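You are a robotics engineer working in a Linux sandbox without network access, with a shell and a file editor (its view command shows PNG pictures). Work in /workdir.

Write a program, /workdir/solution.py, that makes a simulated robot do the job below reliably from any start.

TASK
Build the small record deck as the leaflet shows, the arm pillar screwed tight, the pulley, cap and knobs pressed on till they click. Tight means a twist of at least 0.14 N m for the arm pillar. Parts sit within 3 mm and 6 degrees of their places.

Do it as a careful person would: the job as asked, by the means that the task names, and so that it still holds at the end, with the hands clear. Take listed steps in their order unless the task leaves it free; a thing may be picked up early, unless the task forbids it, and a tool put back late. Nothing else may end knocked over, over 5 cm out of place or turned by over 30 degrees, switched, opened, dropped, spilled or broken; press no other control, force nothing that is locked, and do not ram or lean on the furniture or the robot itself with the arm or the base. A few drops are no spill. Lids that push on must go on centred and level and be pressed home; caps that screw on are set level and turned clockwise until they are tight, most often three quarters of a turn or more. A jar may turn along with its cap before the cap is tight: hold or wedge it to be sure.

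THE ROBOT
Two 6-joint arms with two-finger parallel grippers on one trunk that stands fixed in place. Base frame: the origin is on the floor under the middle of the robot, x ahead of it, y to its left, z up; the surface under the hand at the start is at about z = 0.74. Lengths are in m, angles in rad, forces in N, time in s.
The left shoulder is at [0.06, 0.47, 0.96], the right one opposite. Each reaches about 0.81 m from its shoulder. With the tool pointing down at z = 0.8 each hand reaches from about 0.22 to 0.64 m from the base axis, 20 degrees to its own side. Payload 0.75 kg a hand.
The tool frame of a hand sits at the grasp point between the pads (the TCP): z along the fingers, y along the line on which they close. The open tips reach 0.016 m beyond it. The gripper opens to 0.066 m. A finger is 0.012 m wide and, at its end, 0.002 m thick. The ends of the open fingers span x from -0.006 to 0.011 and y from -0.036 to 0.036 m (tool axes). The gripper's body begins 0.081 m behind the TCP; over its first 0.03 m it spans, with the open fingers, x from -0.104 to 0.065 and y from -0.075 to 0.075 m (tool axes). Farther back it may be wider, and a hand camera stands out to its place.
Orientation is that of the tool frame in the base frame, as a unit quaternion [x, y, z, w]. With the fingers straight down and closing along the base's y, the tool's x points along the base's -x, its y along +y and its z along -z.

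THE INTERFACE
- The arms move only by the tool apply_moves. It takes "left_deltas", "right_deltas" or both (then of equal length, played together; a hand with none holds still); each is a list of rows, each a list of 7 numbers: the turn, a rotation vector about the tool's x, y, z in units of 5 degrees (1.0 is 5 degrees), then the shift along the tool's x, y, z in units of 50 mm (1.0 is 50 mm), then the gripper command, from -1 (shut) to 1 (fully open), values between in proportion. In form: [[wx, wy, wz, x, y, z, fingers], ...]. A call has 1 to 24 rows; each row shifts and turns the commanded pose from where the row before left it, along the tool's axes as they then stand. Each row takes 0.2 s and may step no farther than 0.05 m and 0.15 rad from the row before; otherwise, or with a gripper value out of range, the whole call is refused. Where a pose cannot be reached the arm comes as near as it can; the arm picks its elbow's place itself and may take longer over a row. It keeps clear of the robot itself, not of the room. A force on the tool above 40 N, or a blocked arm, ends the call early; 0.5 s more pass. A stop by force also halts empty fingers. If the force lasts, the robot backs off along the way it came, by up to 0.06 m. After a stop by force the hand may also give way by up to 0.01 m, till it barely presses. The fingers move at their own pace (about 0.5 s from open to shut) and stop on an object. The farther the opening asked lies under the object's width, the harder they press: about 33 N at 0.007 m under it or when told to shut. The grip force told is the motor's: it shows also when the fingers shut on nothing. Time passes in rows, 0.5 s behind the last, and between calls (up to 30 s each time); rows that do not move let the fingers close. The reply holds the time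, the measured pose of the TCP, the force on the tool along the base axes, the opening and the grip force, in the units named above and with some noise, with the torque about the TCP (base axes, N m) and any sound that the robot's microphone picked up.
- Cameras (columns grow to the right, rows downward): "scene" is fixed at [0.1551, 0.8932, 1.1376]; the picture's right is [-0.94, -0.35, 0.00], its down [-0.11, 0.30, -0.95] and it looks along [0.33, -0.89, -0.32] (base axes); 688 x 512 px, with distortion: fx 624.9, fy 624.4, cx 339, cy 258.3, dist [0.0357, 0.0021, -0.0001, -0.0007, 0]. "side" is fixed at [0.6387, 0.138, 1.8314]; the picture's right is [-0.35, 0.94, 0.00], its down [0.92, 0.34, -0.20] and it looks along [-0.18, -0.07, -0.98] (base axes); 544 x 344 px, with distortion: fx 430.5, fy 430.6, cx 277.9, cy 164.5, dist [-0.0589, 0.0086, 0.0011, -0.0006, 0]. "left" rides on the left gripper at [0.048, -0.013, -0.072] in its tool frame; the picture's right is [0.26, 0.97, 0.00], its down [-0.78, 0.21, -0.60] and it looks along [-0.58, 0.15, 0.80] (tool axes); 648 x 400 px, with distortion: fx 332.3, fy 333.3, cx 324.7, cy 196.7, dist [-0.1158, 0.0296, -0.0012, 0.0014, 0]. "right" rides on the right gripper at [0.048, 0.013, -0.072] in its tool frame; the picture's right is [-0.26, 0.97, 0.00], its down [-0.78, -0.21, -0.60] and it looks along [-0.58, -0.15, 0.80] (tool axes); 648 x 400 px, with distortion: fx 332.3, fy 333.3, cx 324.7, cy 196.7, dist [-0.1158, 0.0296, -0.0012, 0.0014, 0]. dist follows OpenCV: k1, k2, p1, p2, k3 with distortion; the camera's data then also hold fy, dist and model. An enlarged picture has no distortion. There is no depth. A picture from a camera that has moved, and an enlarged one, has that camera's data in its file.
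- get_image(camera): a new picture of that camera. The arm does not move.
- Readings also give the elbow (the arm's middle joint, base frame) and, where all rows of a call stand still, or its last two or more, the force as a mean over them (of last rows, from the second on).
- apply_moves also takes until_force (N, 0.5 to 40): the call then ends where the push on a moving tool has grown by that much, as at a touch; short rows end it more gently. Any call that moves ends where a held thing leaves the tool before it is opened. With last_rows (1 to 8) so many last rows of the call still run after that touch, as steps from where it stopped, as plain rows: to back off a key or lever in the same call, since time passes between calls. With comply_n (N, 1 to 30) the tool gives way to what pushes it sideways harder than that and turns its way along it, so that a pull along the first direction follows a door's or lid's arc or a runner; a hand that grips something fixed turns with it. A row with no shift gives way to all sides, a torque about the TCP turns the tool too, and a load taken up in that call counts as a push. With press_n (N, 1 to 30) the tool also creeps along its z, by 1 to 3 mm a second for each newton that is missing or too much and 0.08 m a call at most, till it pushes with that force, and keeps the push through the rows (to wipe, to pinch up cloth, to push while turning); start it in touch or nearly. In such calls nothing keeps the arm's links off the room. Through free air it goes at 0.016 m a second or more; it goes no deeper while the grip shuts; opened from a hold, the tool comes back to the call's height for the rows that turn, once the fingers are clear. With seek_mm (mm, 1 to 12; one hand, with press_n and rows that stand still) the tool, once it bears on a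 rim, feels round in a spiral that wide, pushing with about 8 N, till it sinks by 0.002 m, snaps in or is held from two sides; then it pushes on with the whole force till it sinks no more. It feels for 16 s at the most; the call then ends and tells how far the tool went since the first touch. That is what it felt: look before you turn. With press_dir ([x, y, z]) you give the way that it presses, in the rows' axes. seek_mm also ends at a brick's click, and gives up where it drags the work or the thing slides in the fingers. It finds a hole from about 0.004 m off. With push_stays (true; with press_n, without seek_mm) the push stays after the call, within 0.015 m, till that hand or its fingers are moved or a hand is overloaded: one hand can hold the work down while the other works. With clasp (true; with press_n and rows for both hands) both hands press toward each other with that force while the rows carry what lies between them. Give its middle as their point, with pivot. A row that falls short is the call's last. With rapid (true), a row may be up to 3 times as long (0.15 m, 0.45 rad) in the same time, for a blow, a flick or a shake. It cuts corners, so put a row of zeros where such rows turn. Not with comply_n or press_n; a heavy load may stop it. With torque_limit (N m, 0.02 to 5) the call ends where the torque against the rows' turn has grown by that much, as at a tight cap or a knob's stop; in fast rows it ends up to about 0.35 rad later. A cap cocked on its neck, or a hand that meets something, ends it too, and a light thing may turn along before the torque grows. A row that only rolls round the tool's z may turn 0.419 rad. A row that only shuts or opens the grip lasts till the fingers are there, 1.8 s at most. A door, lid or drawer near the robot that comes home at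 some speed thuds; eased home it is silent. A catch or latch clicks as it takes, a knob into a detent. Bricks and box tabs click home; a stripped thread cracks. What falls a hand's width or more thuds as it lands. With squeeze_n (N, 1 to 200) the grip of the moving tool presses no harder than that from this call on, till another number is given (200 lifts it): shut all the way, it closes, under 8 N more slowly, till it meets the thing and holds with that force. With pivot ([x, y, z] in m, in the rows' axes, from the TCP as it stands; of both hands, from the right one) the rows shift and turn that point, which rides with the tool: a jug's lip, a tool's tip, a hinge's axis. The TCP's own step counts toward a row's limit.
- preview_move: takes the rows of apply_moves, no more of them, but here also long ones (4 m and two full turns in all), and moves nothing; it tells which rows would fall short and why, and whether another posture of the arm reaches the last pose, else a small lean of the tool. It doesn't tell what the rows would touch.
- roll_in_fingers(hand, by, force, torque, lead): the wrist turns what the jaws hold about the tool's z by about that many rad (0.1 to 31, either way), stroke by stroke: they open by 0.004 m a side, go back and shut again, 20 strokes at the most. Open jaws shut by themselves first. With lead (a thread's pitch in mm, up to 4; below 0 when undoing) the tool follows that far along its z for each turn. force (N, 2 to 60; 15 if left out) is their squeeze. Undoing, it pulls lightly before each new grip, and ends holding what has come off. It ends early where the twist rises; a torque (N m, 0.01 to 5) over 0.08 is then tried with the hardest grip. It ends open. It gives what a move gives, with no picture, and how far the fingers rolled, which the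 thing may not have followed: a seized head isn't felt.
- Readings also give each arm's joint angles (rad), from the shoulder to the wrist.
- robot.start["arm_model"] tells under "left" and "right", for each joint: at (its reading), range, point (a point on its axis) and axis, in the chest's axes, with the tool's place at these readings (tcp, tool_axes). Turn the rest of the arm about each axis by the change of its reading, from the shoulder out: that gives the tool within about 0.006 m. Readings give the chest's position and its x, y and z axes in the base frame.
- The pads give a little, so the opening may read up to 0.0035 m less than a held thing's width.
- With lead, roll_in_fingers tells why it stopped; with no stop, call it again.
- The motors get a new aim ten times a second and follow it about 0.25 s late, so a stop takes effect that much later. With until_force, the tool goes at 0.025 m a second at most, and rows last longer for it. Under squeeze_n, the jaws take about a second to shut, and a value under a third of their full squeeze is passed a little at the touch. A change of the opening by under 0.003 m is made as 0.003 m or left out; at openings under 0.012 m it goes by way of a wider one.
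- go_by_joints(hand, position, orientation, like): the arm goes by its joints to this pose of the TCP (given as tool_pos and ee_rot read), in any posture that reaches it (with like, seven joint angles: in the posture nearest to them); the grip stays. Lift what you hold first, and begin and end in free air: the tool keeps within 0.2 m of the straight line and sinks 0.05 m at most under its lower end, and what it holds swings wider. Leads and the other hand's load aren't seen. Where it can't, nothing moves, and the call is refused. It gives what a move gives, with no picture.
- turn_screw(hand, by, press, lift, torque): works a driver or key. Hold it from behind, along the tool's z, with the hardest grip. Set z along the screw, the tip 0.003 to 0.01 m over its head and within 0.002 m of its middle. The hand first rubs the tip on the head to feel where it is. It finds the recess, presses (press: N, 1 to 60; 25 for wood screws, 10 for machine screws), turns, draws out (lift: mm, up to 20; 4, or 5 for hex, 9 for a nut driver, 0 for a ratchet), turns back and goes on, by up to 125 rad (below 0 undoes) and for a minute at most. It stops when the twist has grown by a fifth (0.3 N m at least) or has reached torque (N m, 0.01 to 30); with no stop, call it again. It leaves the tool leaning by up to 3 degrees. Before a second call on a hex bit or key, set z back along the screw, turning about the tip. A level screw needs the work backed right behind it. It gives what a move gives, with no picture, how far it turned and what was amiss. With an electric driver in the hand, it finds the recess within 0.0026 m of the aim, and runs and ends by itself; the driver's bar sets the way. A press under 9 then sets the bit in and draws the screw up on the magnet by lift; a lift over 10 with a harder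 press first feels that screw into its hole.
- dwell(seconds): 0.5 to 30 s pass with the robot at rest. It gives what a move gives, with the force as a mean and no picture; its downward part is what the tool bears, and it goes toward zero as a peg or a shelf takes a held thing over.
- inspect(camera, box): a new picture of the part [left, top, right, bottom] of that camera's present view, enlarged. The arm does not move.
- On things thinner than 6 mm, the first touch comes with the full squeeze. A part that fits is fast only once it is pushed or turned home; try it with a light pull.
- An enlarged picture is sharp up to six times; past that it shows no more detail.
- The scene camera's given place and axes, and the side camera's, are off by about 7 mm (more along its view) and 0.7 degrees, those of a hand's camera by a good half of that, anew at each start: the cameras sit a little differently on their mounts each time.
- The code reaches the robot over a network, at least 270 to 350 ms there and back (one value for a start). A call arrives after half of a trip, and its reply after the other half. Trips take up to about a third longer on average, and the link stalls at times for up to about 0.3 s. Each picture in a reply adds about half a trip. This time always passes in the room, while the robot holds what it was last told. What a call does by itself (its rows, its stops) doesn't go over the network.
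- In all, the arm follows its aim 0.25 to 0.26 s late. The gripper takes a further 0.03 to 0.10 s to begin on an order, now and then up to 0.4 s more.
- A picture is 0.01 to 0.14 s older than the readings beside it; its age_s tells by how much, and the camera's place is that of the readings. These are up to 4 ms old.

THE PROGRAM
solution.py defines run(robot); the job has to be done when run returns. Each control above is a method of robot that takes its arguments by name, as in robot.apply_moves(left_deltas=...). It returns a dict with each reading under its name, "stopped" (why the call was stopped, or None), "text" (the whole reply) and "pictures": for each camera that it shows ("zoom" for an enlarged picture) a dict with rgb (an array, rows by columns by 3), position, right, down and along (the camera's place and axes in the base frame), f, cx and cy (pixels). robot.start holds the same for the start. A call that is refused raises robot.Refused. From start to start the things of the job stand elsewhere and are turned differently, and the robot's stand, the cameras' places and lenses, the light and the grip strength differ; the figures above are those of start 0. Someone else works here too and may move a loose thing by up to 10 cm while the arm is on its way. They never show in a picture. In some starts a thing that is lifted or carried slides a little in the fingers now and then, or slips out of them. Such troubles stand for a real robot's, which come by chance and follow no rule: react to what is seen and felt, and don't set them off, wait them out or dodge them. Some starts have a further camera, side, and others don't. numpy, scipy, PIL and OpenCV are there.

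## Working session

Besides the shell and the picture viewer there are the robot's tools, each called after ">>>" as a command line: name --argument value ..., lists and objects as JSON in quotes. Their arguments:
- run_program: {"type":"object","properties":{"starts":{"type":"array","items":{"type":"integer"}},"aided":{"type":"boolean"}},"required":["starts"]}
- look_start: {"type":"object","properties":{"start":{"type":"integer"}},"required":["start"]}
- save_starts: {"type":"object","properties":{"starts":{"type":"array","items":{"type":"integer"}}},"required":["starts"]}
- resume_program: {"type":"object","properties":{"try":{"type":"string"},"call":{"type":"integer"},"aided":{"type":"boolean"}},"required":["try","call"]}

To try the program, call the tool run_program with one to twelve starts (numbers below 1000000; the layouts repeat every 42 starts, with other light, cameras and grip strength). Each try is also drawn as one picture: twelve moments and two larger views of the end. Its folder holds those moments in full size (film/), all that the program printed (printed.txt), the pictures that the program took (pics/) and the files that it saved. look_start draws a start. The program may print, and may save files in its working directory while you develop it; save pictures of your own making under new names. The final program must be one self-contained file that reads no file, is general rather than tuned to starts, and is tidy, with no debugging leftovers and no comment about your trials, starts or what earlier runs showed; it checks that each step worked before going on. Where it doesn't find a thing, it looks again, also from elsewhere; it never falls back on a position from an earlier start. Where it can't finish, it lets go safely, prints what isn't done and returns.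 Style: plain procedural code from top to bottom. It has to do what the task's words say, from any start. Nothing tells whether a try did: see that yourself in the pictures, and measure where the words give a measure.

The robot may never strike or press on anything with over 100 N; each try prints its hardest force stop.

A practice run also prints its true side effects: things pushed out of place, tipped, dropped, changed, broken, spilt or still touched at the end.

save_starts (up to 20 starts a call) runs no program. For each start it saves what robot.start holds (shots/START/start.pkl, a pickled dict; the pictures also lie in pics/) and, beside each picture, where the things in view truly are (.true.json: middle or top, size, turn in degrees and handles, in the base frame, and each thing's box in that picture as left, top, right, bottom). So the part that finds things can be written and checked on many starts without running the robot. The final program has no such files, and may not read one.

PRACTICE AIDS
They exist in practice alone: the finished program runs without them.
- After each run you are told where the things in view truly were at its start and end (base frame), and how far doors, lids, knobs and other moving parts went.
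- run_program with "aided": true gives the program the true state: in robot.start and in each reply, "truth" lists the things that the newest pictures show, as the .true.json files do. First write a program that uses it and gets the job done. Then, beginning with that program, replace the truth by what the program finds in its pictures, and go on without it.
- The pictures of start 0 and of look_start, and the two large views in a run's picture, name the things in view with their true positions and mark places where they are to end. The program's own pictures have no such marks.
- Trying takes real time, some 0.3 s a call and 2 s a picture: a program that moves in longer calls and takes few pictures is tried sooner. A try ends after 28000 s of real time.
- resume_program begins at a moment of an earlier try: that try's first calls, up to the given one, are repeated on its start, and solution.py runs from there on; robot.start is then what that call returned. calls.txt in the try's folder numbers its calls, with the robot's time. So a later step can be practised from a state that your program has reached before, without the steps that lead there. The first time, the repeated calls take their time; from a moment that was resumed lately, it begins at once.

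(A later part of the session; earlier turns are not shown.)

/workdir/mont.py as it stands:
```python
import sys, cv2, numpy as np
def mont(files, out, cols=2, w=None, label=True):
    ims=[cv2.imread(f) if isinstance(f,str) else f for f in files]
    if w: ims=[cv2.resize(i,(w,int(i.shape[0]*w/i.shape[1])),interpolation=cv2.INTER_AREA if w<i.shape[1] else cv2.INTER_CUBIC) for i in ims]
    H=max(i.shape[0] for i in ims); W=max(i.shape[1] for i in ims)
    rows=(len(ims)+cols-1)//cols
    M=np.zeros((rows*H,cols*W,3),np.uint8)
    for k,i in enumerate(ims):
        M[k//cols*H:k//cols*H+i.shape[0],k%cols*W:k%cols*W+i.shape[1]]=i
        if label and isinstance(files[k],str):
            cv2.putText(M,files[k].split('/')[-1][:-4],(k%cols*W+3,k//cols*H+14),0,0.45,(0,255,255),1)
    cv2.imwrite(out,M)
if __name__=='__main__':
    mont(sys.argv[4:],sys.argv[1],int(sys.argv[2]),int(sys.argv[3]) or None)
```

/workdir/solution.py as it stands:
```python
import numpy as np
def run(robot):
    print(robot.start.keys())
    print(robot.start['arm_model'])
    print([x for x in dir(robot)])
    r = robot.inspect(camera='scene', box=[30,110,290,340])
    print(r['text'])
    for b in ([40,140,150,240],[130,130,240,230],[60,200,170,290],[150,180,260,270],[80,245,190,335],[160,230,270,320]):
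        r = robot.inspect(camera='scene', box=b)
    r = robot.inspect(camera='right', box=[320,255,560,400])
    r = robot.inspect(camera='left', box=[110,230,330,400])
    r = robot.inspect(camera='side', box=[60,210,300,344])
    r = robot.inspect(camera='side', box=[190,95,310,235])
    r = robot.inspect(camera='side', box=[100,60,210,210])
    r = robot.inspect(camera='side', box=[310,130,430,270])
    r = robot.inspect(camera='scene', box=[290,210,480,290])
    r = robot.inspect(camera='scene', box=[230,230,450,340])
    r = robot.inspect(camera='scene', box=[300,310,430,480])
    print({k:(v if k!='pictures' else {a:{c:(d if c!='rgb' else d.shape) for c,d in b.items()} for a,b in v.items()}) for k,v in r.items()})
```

View /workdir/tmp/a.png

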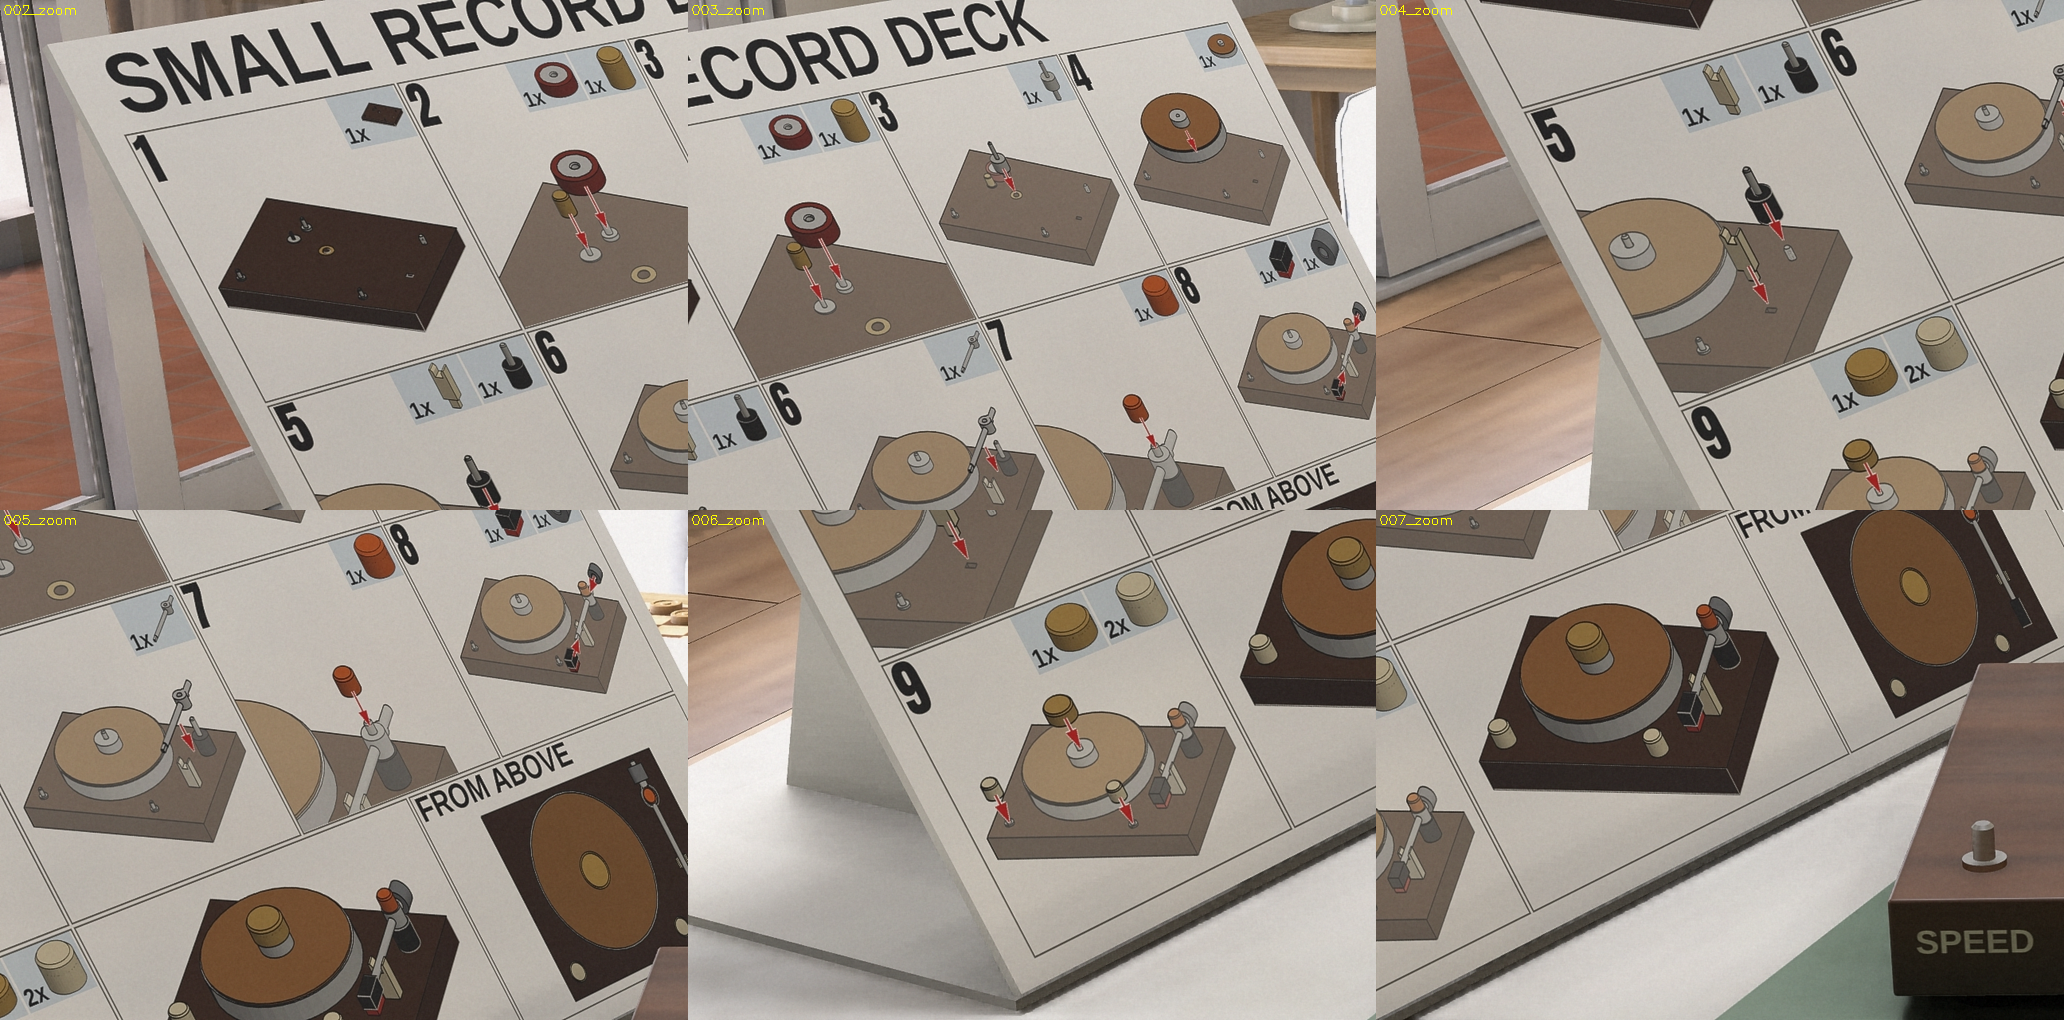

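View /workdir/tmp/b.png

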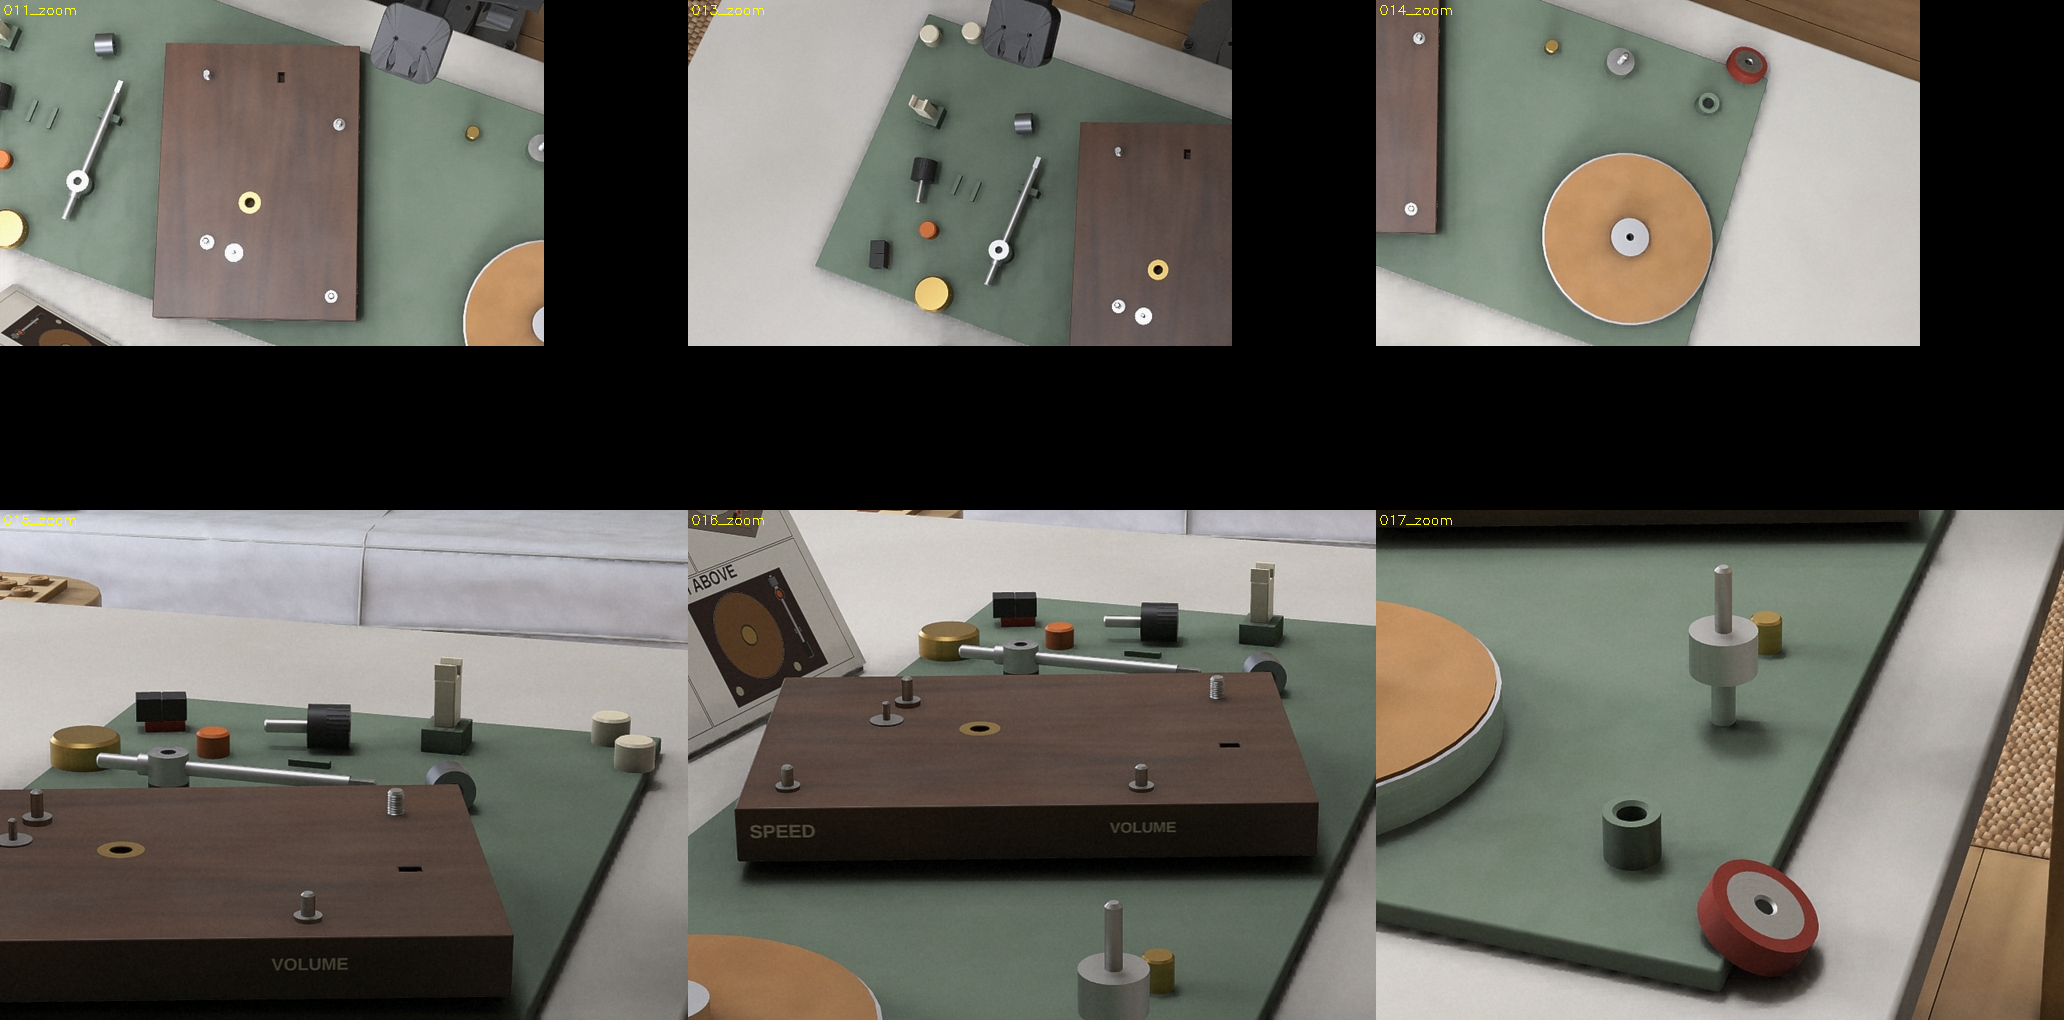

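```bash
cd /workdir; python3 - <<'EOF'
import json,glob,pickle
for s in range(20):
    T={}
    for f in glob.glob(f'shots/{s}/pics/*.true.json'):
        d=json.load(open(f))
        k=0
        for t in d['things']:
            T[(t['name'],tuple(t['centre']))]=t
    st=pickle.load(open(f'shots/{s}/start.pkl','rb'))
    L=sorted(T.values(),key=lambda t:t['name'])
    b=[t for t in L if 'board' in t['name']][0]; p=[t for t in L if 'plinth' in t['name']][0]
    lf=[t for t in L if 'leaflet' in t['name']]
    print(s,list(st['pictures']),'board',b['centre'],b['yaw'],'plinth',p['centre'],p['yaw'],len(L), 'leaf',[ (l['centre'],l['yaw']) for l in lf])
    print('      ',[(t['name'],t['tilt'],t['centre']) for t in L if t['tilt']>2], set(t['name'] for t in L if t['name'] not in ('deck plinth','idler wheel','platter spindle','deck platter','record weight','arm rest','tone arm','counterweight','headshell','motor pulley','arm pillar','pivot cap','deck knob','record deck parts board','record deck leaflet')))
EOF
python3 mont.py tmp/a.png 4 500 $(for i in $(seq 0 19); do echo shots/$i/pics/000_side.png; done)
```

```text
0 ['scene', 'right', 'left', 'side'] board [0.475, 0.015, 0.756] -89.0 plinth [0.487, -0.008, 0.776] -160.0 15 leaf []
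       [('arm pillar', 90, [0.509, -0.295, 0.763]), ('idler wheel', 27, [0.307, 0.376, 0.754])] set()
1 ['scene', 'right', 'left', 'side'] board [0.473, 0.02, 0.756] -90.0 plinth [0.489, 0.027, 0.776] 81.0 15 leaf []
       [('arm pillar', 90, [0.517, -0.297, 0.763]), ('deck knob', 86, [0.368, -0.383, 0.751])] set()
2 ['scene', 'right', 'left', 'side'] board [0.425, -0.14, 0.756] -90.0 plinth [0.394, -0.169, 0.776] -89.0 16 leaf [([0.764, -0.088, 0.873], -88.0)]
       [('arm pillar', 90, [0.431, -0.48, 0.763]), ('deck knob', 36, [0.596, -0.455, 0.752]), ('idler wheel', 21, [0.298, 0.26, 0.753])] set()
3 ['scene', 'right', 'left', 'side'] board [0.475, -0.04, 0.756] -90.0 plinth [0.465, -0.04, 0.776] -90.0 15 leaf []
       [('arm pillar', 90, [0.332, -0.368, 0.763]), ('idler wheel', 22, [0.306, 0.299, 0.753]), ('motor pulley', 87, [0.305, 0.019, 0.747])] set()
4 ['scene', 'right', 'left', 'side'] board [0.528, -0.048, 0.756] -91.0 plinth [0.518, -0.048, 0.776] -91.0 15 leaf []
       [] set()
5 ['scene', 'right', 'left', 'side'] board [0.475, -0.04, 0.756] -90.0 plinth [0.465, -0.04, 0.776] -90.0 15 leaf []
       [('arm pillar', 90, [0.573, -0.357, 0.763]), ('deck knob', 37, [0.304, 0.042, 0.753])] set()
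6 ['scene', 'right', 'left', 'side'] board [0.525, -0.09, 0.756] -90.0 plinth [0.515, -0.09, 0.776] -90.0 15 leaf []
       [('arm pillar', 90, [0.429, -0.344, 0.763]), ('deck knob', 34, [0.354, -0.337, 0.753])] set()
7 ['scene', 'right', 'left', 'side'] board [0.469, -0.033, 0.756] -90.0 plinth [0.489, -0.043, 0.776] -4.0 15 leaf []
       [('arm pillar', 90, [0.46, -0.305, 0.763]), ('deck knob', 86, [0.298, -0.384, 0.751])] set()
8 ['scene', 'right', 'left', 'side'] board [0.465, -0.085, 0.756] -90.0 plinth [0.455, -0.085, 0.776] -90.0 15 leaf []
       [('arm pillar', 90, [0.323, -0.421, 0.763])] set()
9 ['scene', 'right', 'left', 'side'] board [0.425, -0.09, 0.756] -90.0 plinth [0.415, -0.09, 0.776] -90.0 15 leaf []
       [('arm pillar', 90, [0.527, -0.422, 0.763]), ('deck knob', 86, [0.605, -0.087, 0.751])] set()
10 ['scene', 'right', 'left', 'side'] board [0.475, -0.04, 0.756] -90.0 plinth [0.491, -0.019, 0.776] 2.0 15 leaf []
       [('arm pillar', 90, [0.388, -0.364, 0.763]), ('deck knob', 90, [0.297, -0.339, 0.751]), ('deck platter', 6, [0.582, 0.3, 0.766]), ('idler wheel', 17, [0.415, 0.366, 0.751]), ('motor pulley', 90, [0.307, 0.023, 0.747])] set()
11 ['scene', 'right', 'left', 'side'] board [0.525, 0.01, 0.756] -90.0 plinth [0.561, -0.019, 0.776] -173.0 15 leaf []
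       [('arm pillar', 90, [0.668, -0.259, 0.763]), ('idler wheel', 27, [0.36, 0.252, 0.754])] set()
12 ['scene', 'right', 'left', 'side'] board [0.475, 0.06, 0.756] -90.0 plinth [0.482, 0.057, 0.776] 113.0 15 leaf []
       [('arm pillar', 90, [0.535, -0.182, 0.763])] set()
13 ['scene', 'right', 'left', 'side'] board [0.475, -0.04, 0.756] -90.0 plinth [0.515, -0.049, 0.776] 2.0 15 leaf []
       [('arm pillar', 90, [0.466, -0.39, 0.763]), ('idler wheel', 23, [0.307, 0.314, 0.753])] set()
14 ['scene', 'right', 'left', 'side'] board [0.525, 0.01, 0.756] -90.0 plinth [0.515, 0.01, 0.776] -90.0 15 leaf []
       [('arm pillar', 90, [0.419, -0.202, 0.763])] set()
15 ['scene', 'right', 'left', 'side'] board [0.475, -0.04, 0.756] -90.0 plinth [0.465, -0.04, 0.776] -90.0 15 leaf []
       [('arm pillar', 90, [0.39, -0.372, 0.763]), ('deck knob', 33, [0.304, -0.034, 0.752]), ('motor pulley', 87, [0.306, -0.197, 0.747])] set()
16 ['scene', 'right', 'left', 'side'] board [0.475, 0.06, 0.756] -90.0 plinth [0.465, 0.06, 0.776] -90.0 16 leaf [([0.777, 0.159, 0.873], -96.0)]
       [('arm pillar', 90, [0.626, -0.251, 0.763]), ('idler wheel', 29, [0.311, 0.44, 0.755])] set()
17 ['scene', 'right', 'left', 'side'] board [0.475, 0.01, 0.756] -90.0 plinth [0.465, 0.01, 0.776] -90.0 15 leaf []
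       [('arm pillar', 90, [0.397, -0.268, 0.763])] set()
18 ['scene', 'right', 'left', 'side'] board [0.469, -0.022, 0.756] -89.0 plinth [0.459, -0.023, 0.776] -89.0 16 leaf [([0.777, -0.026, 0.873], -85.0)]
       [('arm pillar', 90, [0.319, -0.335, 0.763])] set()
19 ['scene', 'right', 'left', 'side'] board [0.527, -0.116, 0.756] -90.0 plinth [0.517, -0.116, 0.776] -90.0 15 leaf []
       [('arm pillar', 90, [0.407, -0.391, 0.763])] set()
```

View /workdir/tmp/a.png

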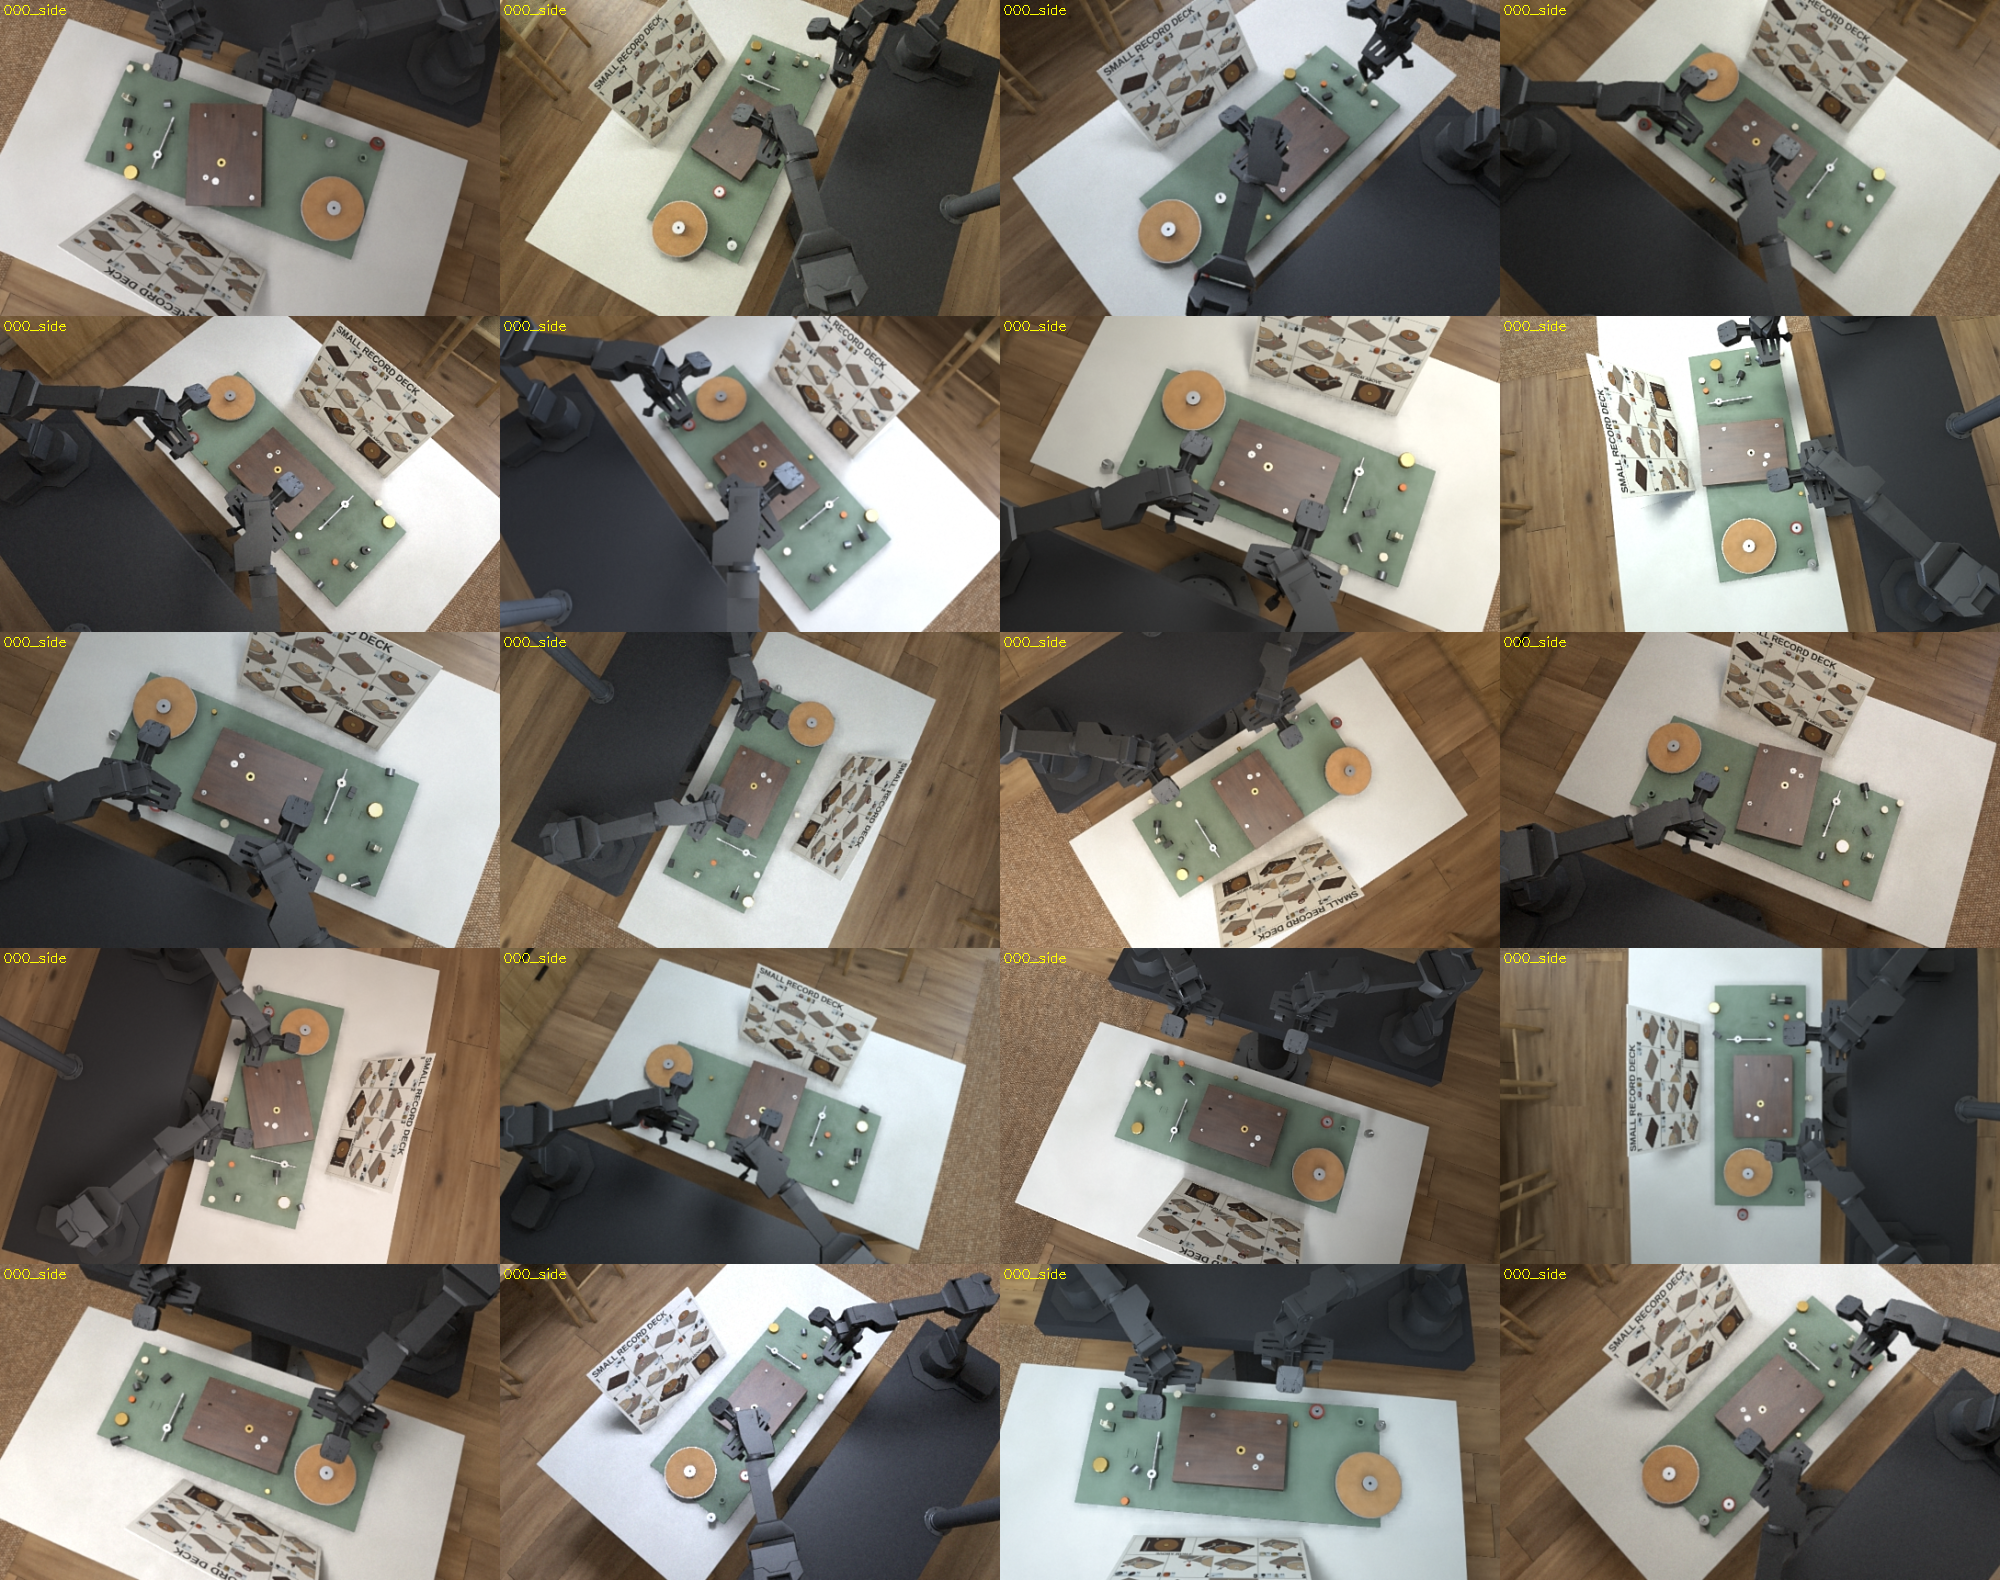

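View /workdir/tmp/a.png

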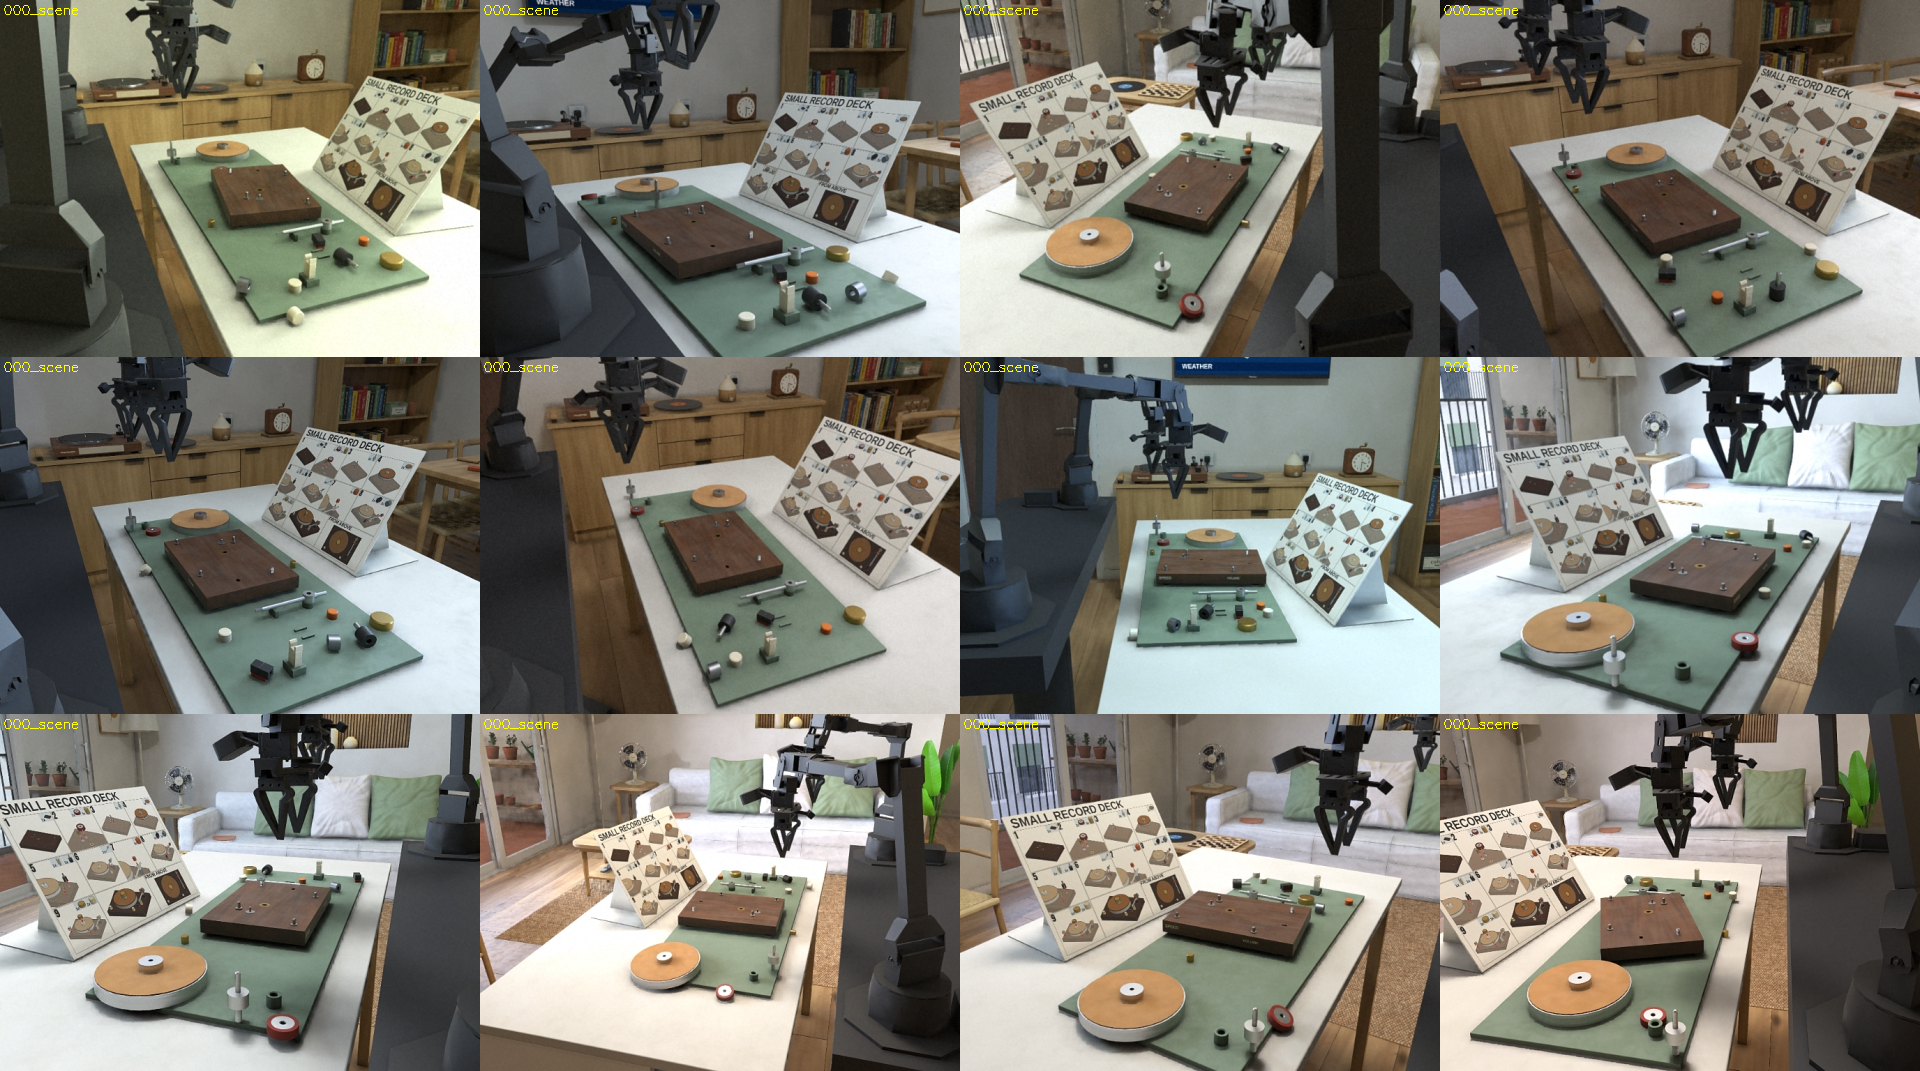

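```bash
cd /workdir; mkdir -p src exp; cat > src/x0.py <<'EOF'
import numpy as np, time, os, sys, pickle
from scipy.spatial.transform import Rotation as Rot
np.set_printoptions(precision=4,suppress=True,linewidth=200)
class S: pass
G=S()
def pose(h):
    return np.array(G.r[h+'_tool_pos'],float), Rot.from_quat(G.r[h+'_ee_rot']).as_matrix()
def init(robot):
    G.robot=robot; G.r=robot.start; G.cmd={h:pose(h) for h in ('left','right')}; G.grip={'left':1,'right':1}; G.log=[]
def rows_to(p0,R0,p1,R1,grip,step=0.03,ang=0.12):
    rv=Rot.from_matrix(R0.T@R1).as_rotvec()
    n=int(max(1,np.ceil(np.linalg.norm(p1-p0)/step),np.ceil(np.linalg.norm(rv)/ang)))
    rows=[];R=R0
    for i in range(n):
        rows.append(list(rv/n/np.radians(5))+list(R.T@(p1-p0)/n/0.05)+[grip])
        R=R@Rot.from_rotvec(rv/n).as_matrix()
    return [[float(x) for x in r] for r in rows]
def send(h,rows,**k):
    for i in range(0,len(rows),24):
        G.r=G.robot.apply_moves(**{h+'_deltas':rows[i:i+24]},**k)
    return G.r
def go(h,p,R,grip=None,step=0.03,**k):
    if grip is not None: G.grip[h]=grip
    p=np.array(p,float)
    send(h,rows_to(*G.cmd[h],p,R,G.grip[h],step),**k)
    G.cmd[h]=(p,R)
    return G.r
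def rep(h,tag=''):
    p,R=pose(h); c,C=G.cmd[h]
    print(tag,'t',G.r['t'],'cmd',c,'err mm',np.round((p-c)*1000,1),'deg',np.round(np.degrees(Rot.from_matrix(R@C.T).as_rotvec()),2),'F',G.r[h+'_ft_force'],'M',G.r[h+'_moment'],'q',G.r[h+'_joint angles'],'gap',G.r[h+'_finger_gap'],G.r['stopped'])
def down(yaw=0,tilt=0):
    return Rot.from_euler('z',yaw).as_matrix()@Rot.from_euler('y',-tilt).as_matrix()@np.diag([-1.,1,-1])
def thing(name,r=None):
    return [t for t in (r or G.r)['truth'] if t['name']==name]
def keep(r,tag=''):
    G.log.append(dict(tag=tag,reply=r,state={k:v for k,v in G.r.items() if k!='pictures'}))
    return r
def dump():
    pickle.dump(G.log,open('log.pkl','wb'))
EOF
cat src/x0.py > solution.py; cat >> solution.py <<'EOF'
def run(robot):
    init(robot); print(os.getcwd(), sys.path, os.cpu_count())
    h='right'
    t0=time.time()
    go(h,[0.45,-0.3,0.9],down(0.4)); rep(h); print(G.r['text'], G.r['pictures'].keys(), time.time()-t0)
    for i in range(2):
        go(h,G.cmd[h][0],G.cmd[h][1]); rep(h,'still')
    for ax in range(3):
        for sg in (1,-1):
            for i in range(8):
                d=np.zeros(3); d[ax]=sg*0.001
                go(h,G.cmd[h][0]+d,G.cmd[h][1]); rep(h,f'ax{ax}')
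    print(time.time()-t0)
    for p in ([0.55,-0.3,0.9],[0.58,-0.22,0.85],[0.4,-0.2,0.85],[0.35,-0.4,0.85],[0.35,-0.4,0.9]):
        go(h,p,down(0.4)); rep(h)
        G.r=robot.dwell(seconds=1); rep(h,'dwell')
    print(time.time()-t0)
    r=robot.get_image(camera='right'); print(r['text'],r.keys(),time.time()-t0)
    r=robot.preview_move(right_deltas=[[0,0,0,-8,0,0,1]]); print(r)
EOF
```

```text
(no output)
```

>>> run_program --starts '[4]' --aided true

```text
start 4: the program ran to its end; ended at 74 s after 63 calls; force stops 0; side effects: none; picture: runs/003_start4/film.png
truly, at the start (base frame, m): deck plinth middle [0.518, -0.048, 0.776], turned -91.0 degrees; idler wheel middle [0.406, 0.253, 0.756], turned 3.0 degrees; platter spindle middle [0.404, 0.323, 0.785], turned -160.0 degrees; deck platter middle [0.595, 0.273, 0.767], turned 16.0 degrees; record weight middle [0.663, -0.377, 0.758], turned -119.0 degrees; arm rest middle [0.48, -0.383, 0.776], turned -91.0 degrees; tone arm middle [0.565, -0.243, 0.77], turned -91.0 degrees; counterweight middle [0.374, -0.355, 0.762], turned 90.0 degrees; headshell middle [0.41, -0.256, 0.76], turned -122.0 degrees; motor pulley middle [0.38, 0.159, 0.757], turned 51.0 degrees; arm pillar middle [0.545, -0.383, 0.774], turned -91.0 degrees; pivot cap middle [0.455, -0.343, 0.757], turned 135.0 degrees; deck knob middle [0.431, -0.212, 0.758], turned -173.0 degrees; deck knob middle [0.685, -0.316, 0.758], turned 166.0 degrees; record deck parts board middle [0.528, -0.048, 0.756], turned -91.0 degrees
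truly, at the end (base frame, m): deck plinth middle [0.518, -0.048, 0.776], turned -91.0 degrees; idler wheel middle [0.406, 0.253, 0.756], turned 3.0 degrees; platter spindle middle [0.404, 0.323, 0.785], turned -160.0 degrees; deck platter middle [0.595, 0.273, 0.767], turned 16.0 degrees; record weight middle [0.663, -0.377, 0.758], turned -119.0 degrees; arm rest middle [0.48, -0.383, 0.776], turned -91.0 degrees; tone arm middle [0.565, -0.243, 0.77], turned -91.0 degrees; counterweight middle [0.374, -0.355, 0.762], turned 90.0 degrees; headshell middle [0.41, -0.256, 0.76], turned -122.0 degrees; motor pulley middle [0.38, 0.159, 0.757], turned 51.0 degrees; arm pillar middle [0.545, -0.383, 0.774], turned -91.0 degrees; pivot cap middle [0.455, -0.343, 0.757], turned 135.0 degrees; deck knob middle [0.431, -0.212, 0.758], turned -173.0 degrees; deck knob middle [0.685, -0.316, 0.758], turned 166.0 degrees; record deck parts board middle [0.528, -0.048, 0.756], turned -91.0 degrees
2033844
{'stopped': None, 'text': 'right hand would fall short: row 1 (row 1: the arm is stretched; short by 0.11 m and 0.0 rad; no clear posture reaches the last pose from here)', 'right hand would fall short': 'row 1 (row 1: the arm is stretched; short by 0.11 m and 0.0 rad; no clear posture reaches the last pose from here)', 'truth': [{'name': 'deck plinth', 'centre': [0.518, -0.048, 0.776], 'size': [0.28, 0.2, 0.052], 'yaw': -91.0, 'tilt': 0, 'foot_top_z': [0.75, 0.802]}, {'name': 'idler wheel', 'centre': [0.406, 0.253, 0.756], 'size': [0.04, 0.04, 0.012], 'yaw': 3.0, 'tilt': 0, 'foot_top_z': [0.75, 0.762]}, {'name': 'platter spindle', 'centre': [0.404, 0.323, 0.785], 'size': [0.028, 0.028, 0.07], 'yaw': -160.0, 'tilt': 0, 'foot_top_z': [0.75, 0.82]}, {'name': 'deck platter', 'centre':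 [0.595, 0.273, 0.767], 'size': [0.17, 0.17, 0.034], 'yaw': 16.0, 'tilt': 0, 'foot_top_z': [0.75, 0.784]}, {'name': 'record weight', 'centre': [0.663, -0.377, 0.758], 'size': [0.04, 0.04, 0.016], 'yaw': -119.0, 'tilt': 0, 'foot_top_z': [0.75, 0.766]}, {'name': 'arm rest', 'centre': [0.48, -0.383, 0.776], 'size': [0.018, 0.012, 0.05], 'yaw': -91.0, 'tilt': 0, 'foot_top_z': [0.75, 0.801]}, {'name': 'tone arm', 'centre': [0.565, -0.243, 0.77], 'size': [0.022, 0.154, 0.016], 'yaw': -91.0, 'tilt': 0, 'foot_top_z': [0.762, 0.778]}, {'name': 'counterweight', 'centre': [0.374, -0.355, 0.762], 'size': [0.024, 0.018, 0.024], 'yaw': 90.0, 'tilt': 0, 'foot_top_z': [0.75, 0.774]}, {'name': 'headshell', 'centre': [0.41, -0.256, 0.76], 'size': [0.016, 0.03, 0.021], 'yaw': -122.0, 'tilt': 0, 'foot_top_z': [0.75, 0.771]}, {'name': 'motor pulley', 'centre': [0.38, 0.159, 0.757], 'size': [0.014, 0.014, 0.015], 'yaw': 51.0, 'tilt': 0, 'foot_top_z': [0.75, 0.765]}, {'name': 'arm pillar', 'centre': [0.545, -0.383, 0.774], 'size': [0.026, 0.026, 0.049], 'yaw': -91.0, 'tilt': 0, 'foot_top_z': [0.75, 0.799]}, {'name': 'pivot cap', 'centre': [0.455, -0.343, 0.757], 'size': [0.019, 0.019, 0.014], 'yaw': 135.0, 'tilt': 0, 'foot_top_z': [0.75, 0.764]}, {'name': 'deck knob', 'centre': [0.431, -0.212, 0.758], 'size': [0.022, 0.022, 0.016], 'yaw': -173.0, 'tilt': 0, 'foot_top_z': [0.75, 0.766]}, {'name': 'deck knob', 'centre': [0.685, -0.316, 0.758], 'size': [0.022, 0.022, 0.016], 'yaw': 166.0, 'tilt': 0, 'foot_top_z': [0.75, 0.766]}, {'name': 'record deck parts board', 'centre': [0.528, -0.048, 0.756], 'size': [0.78, 0.32, 0.032], 'yaw': -91.0, 'tilt': 0, 'foot_top_z': [0.74, 0.772]}], 'pictures': {}}
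```

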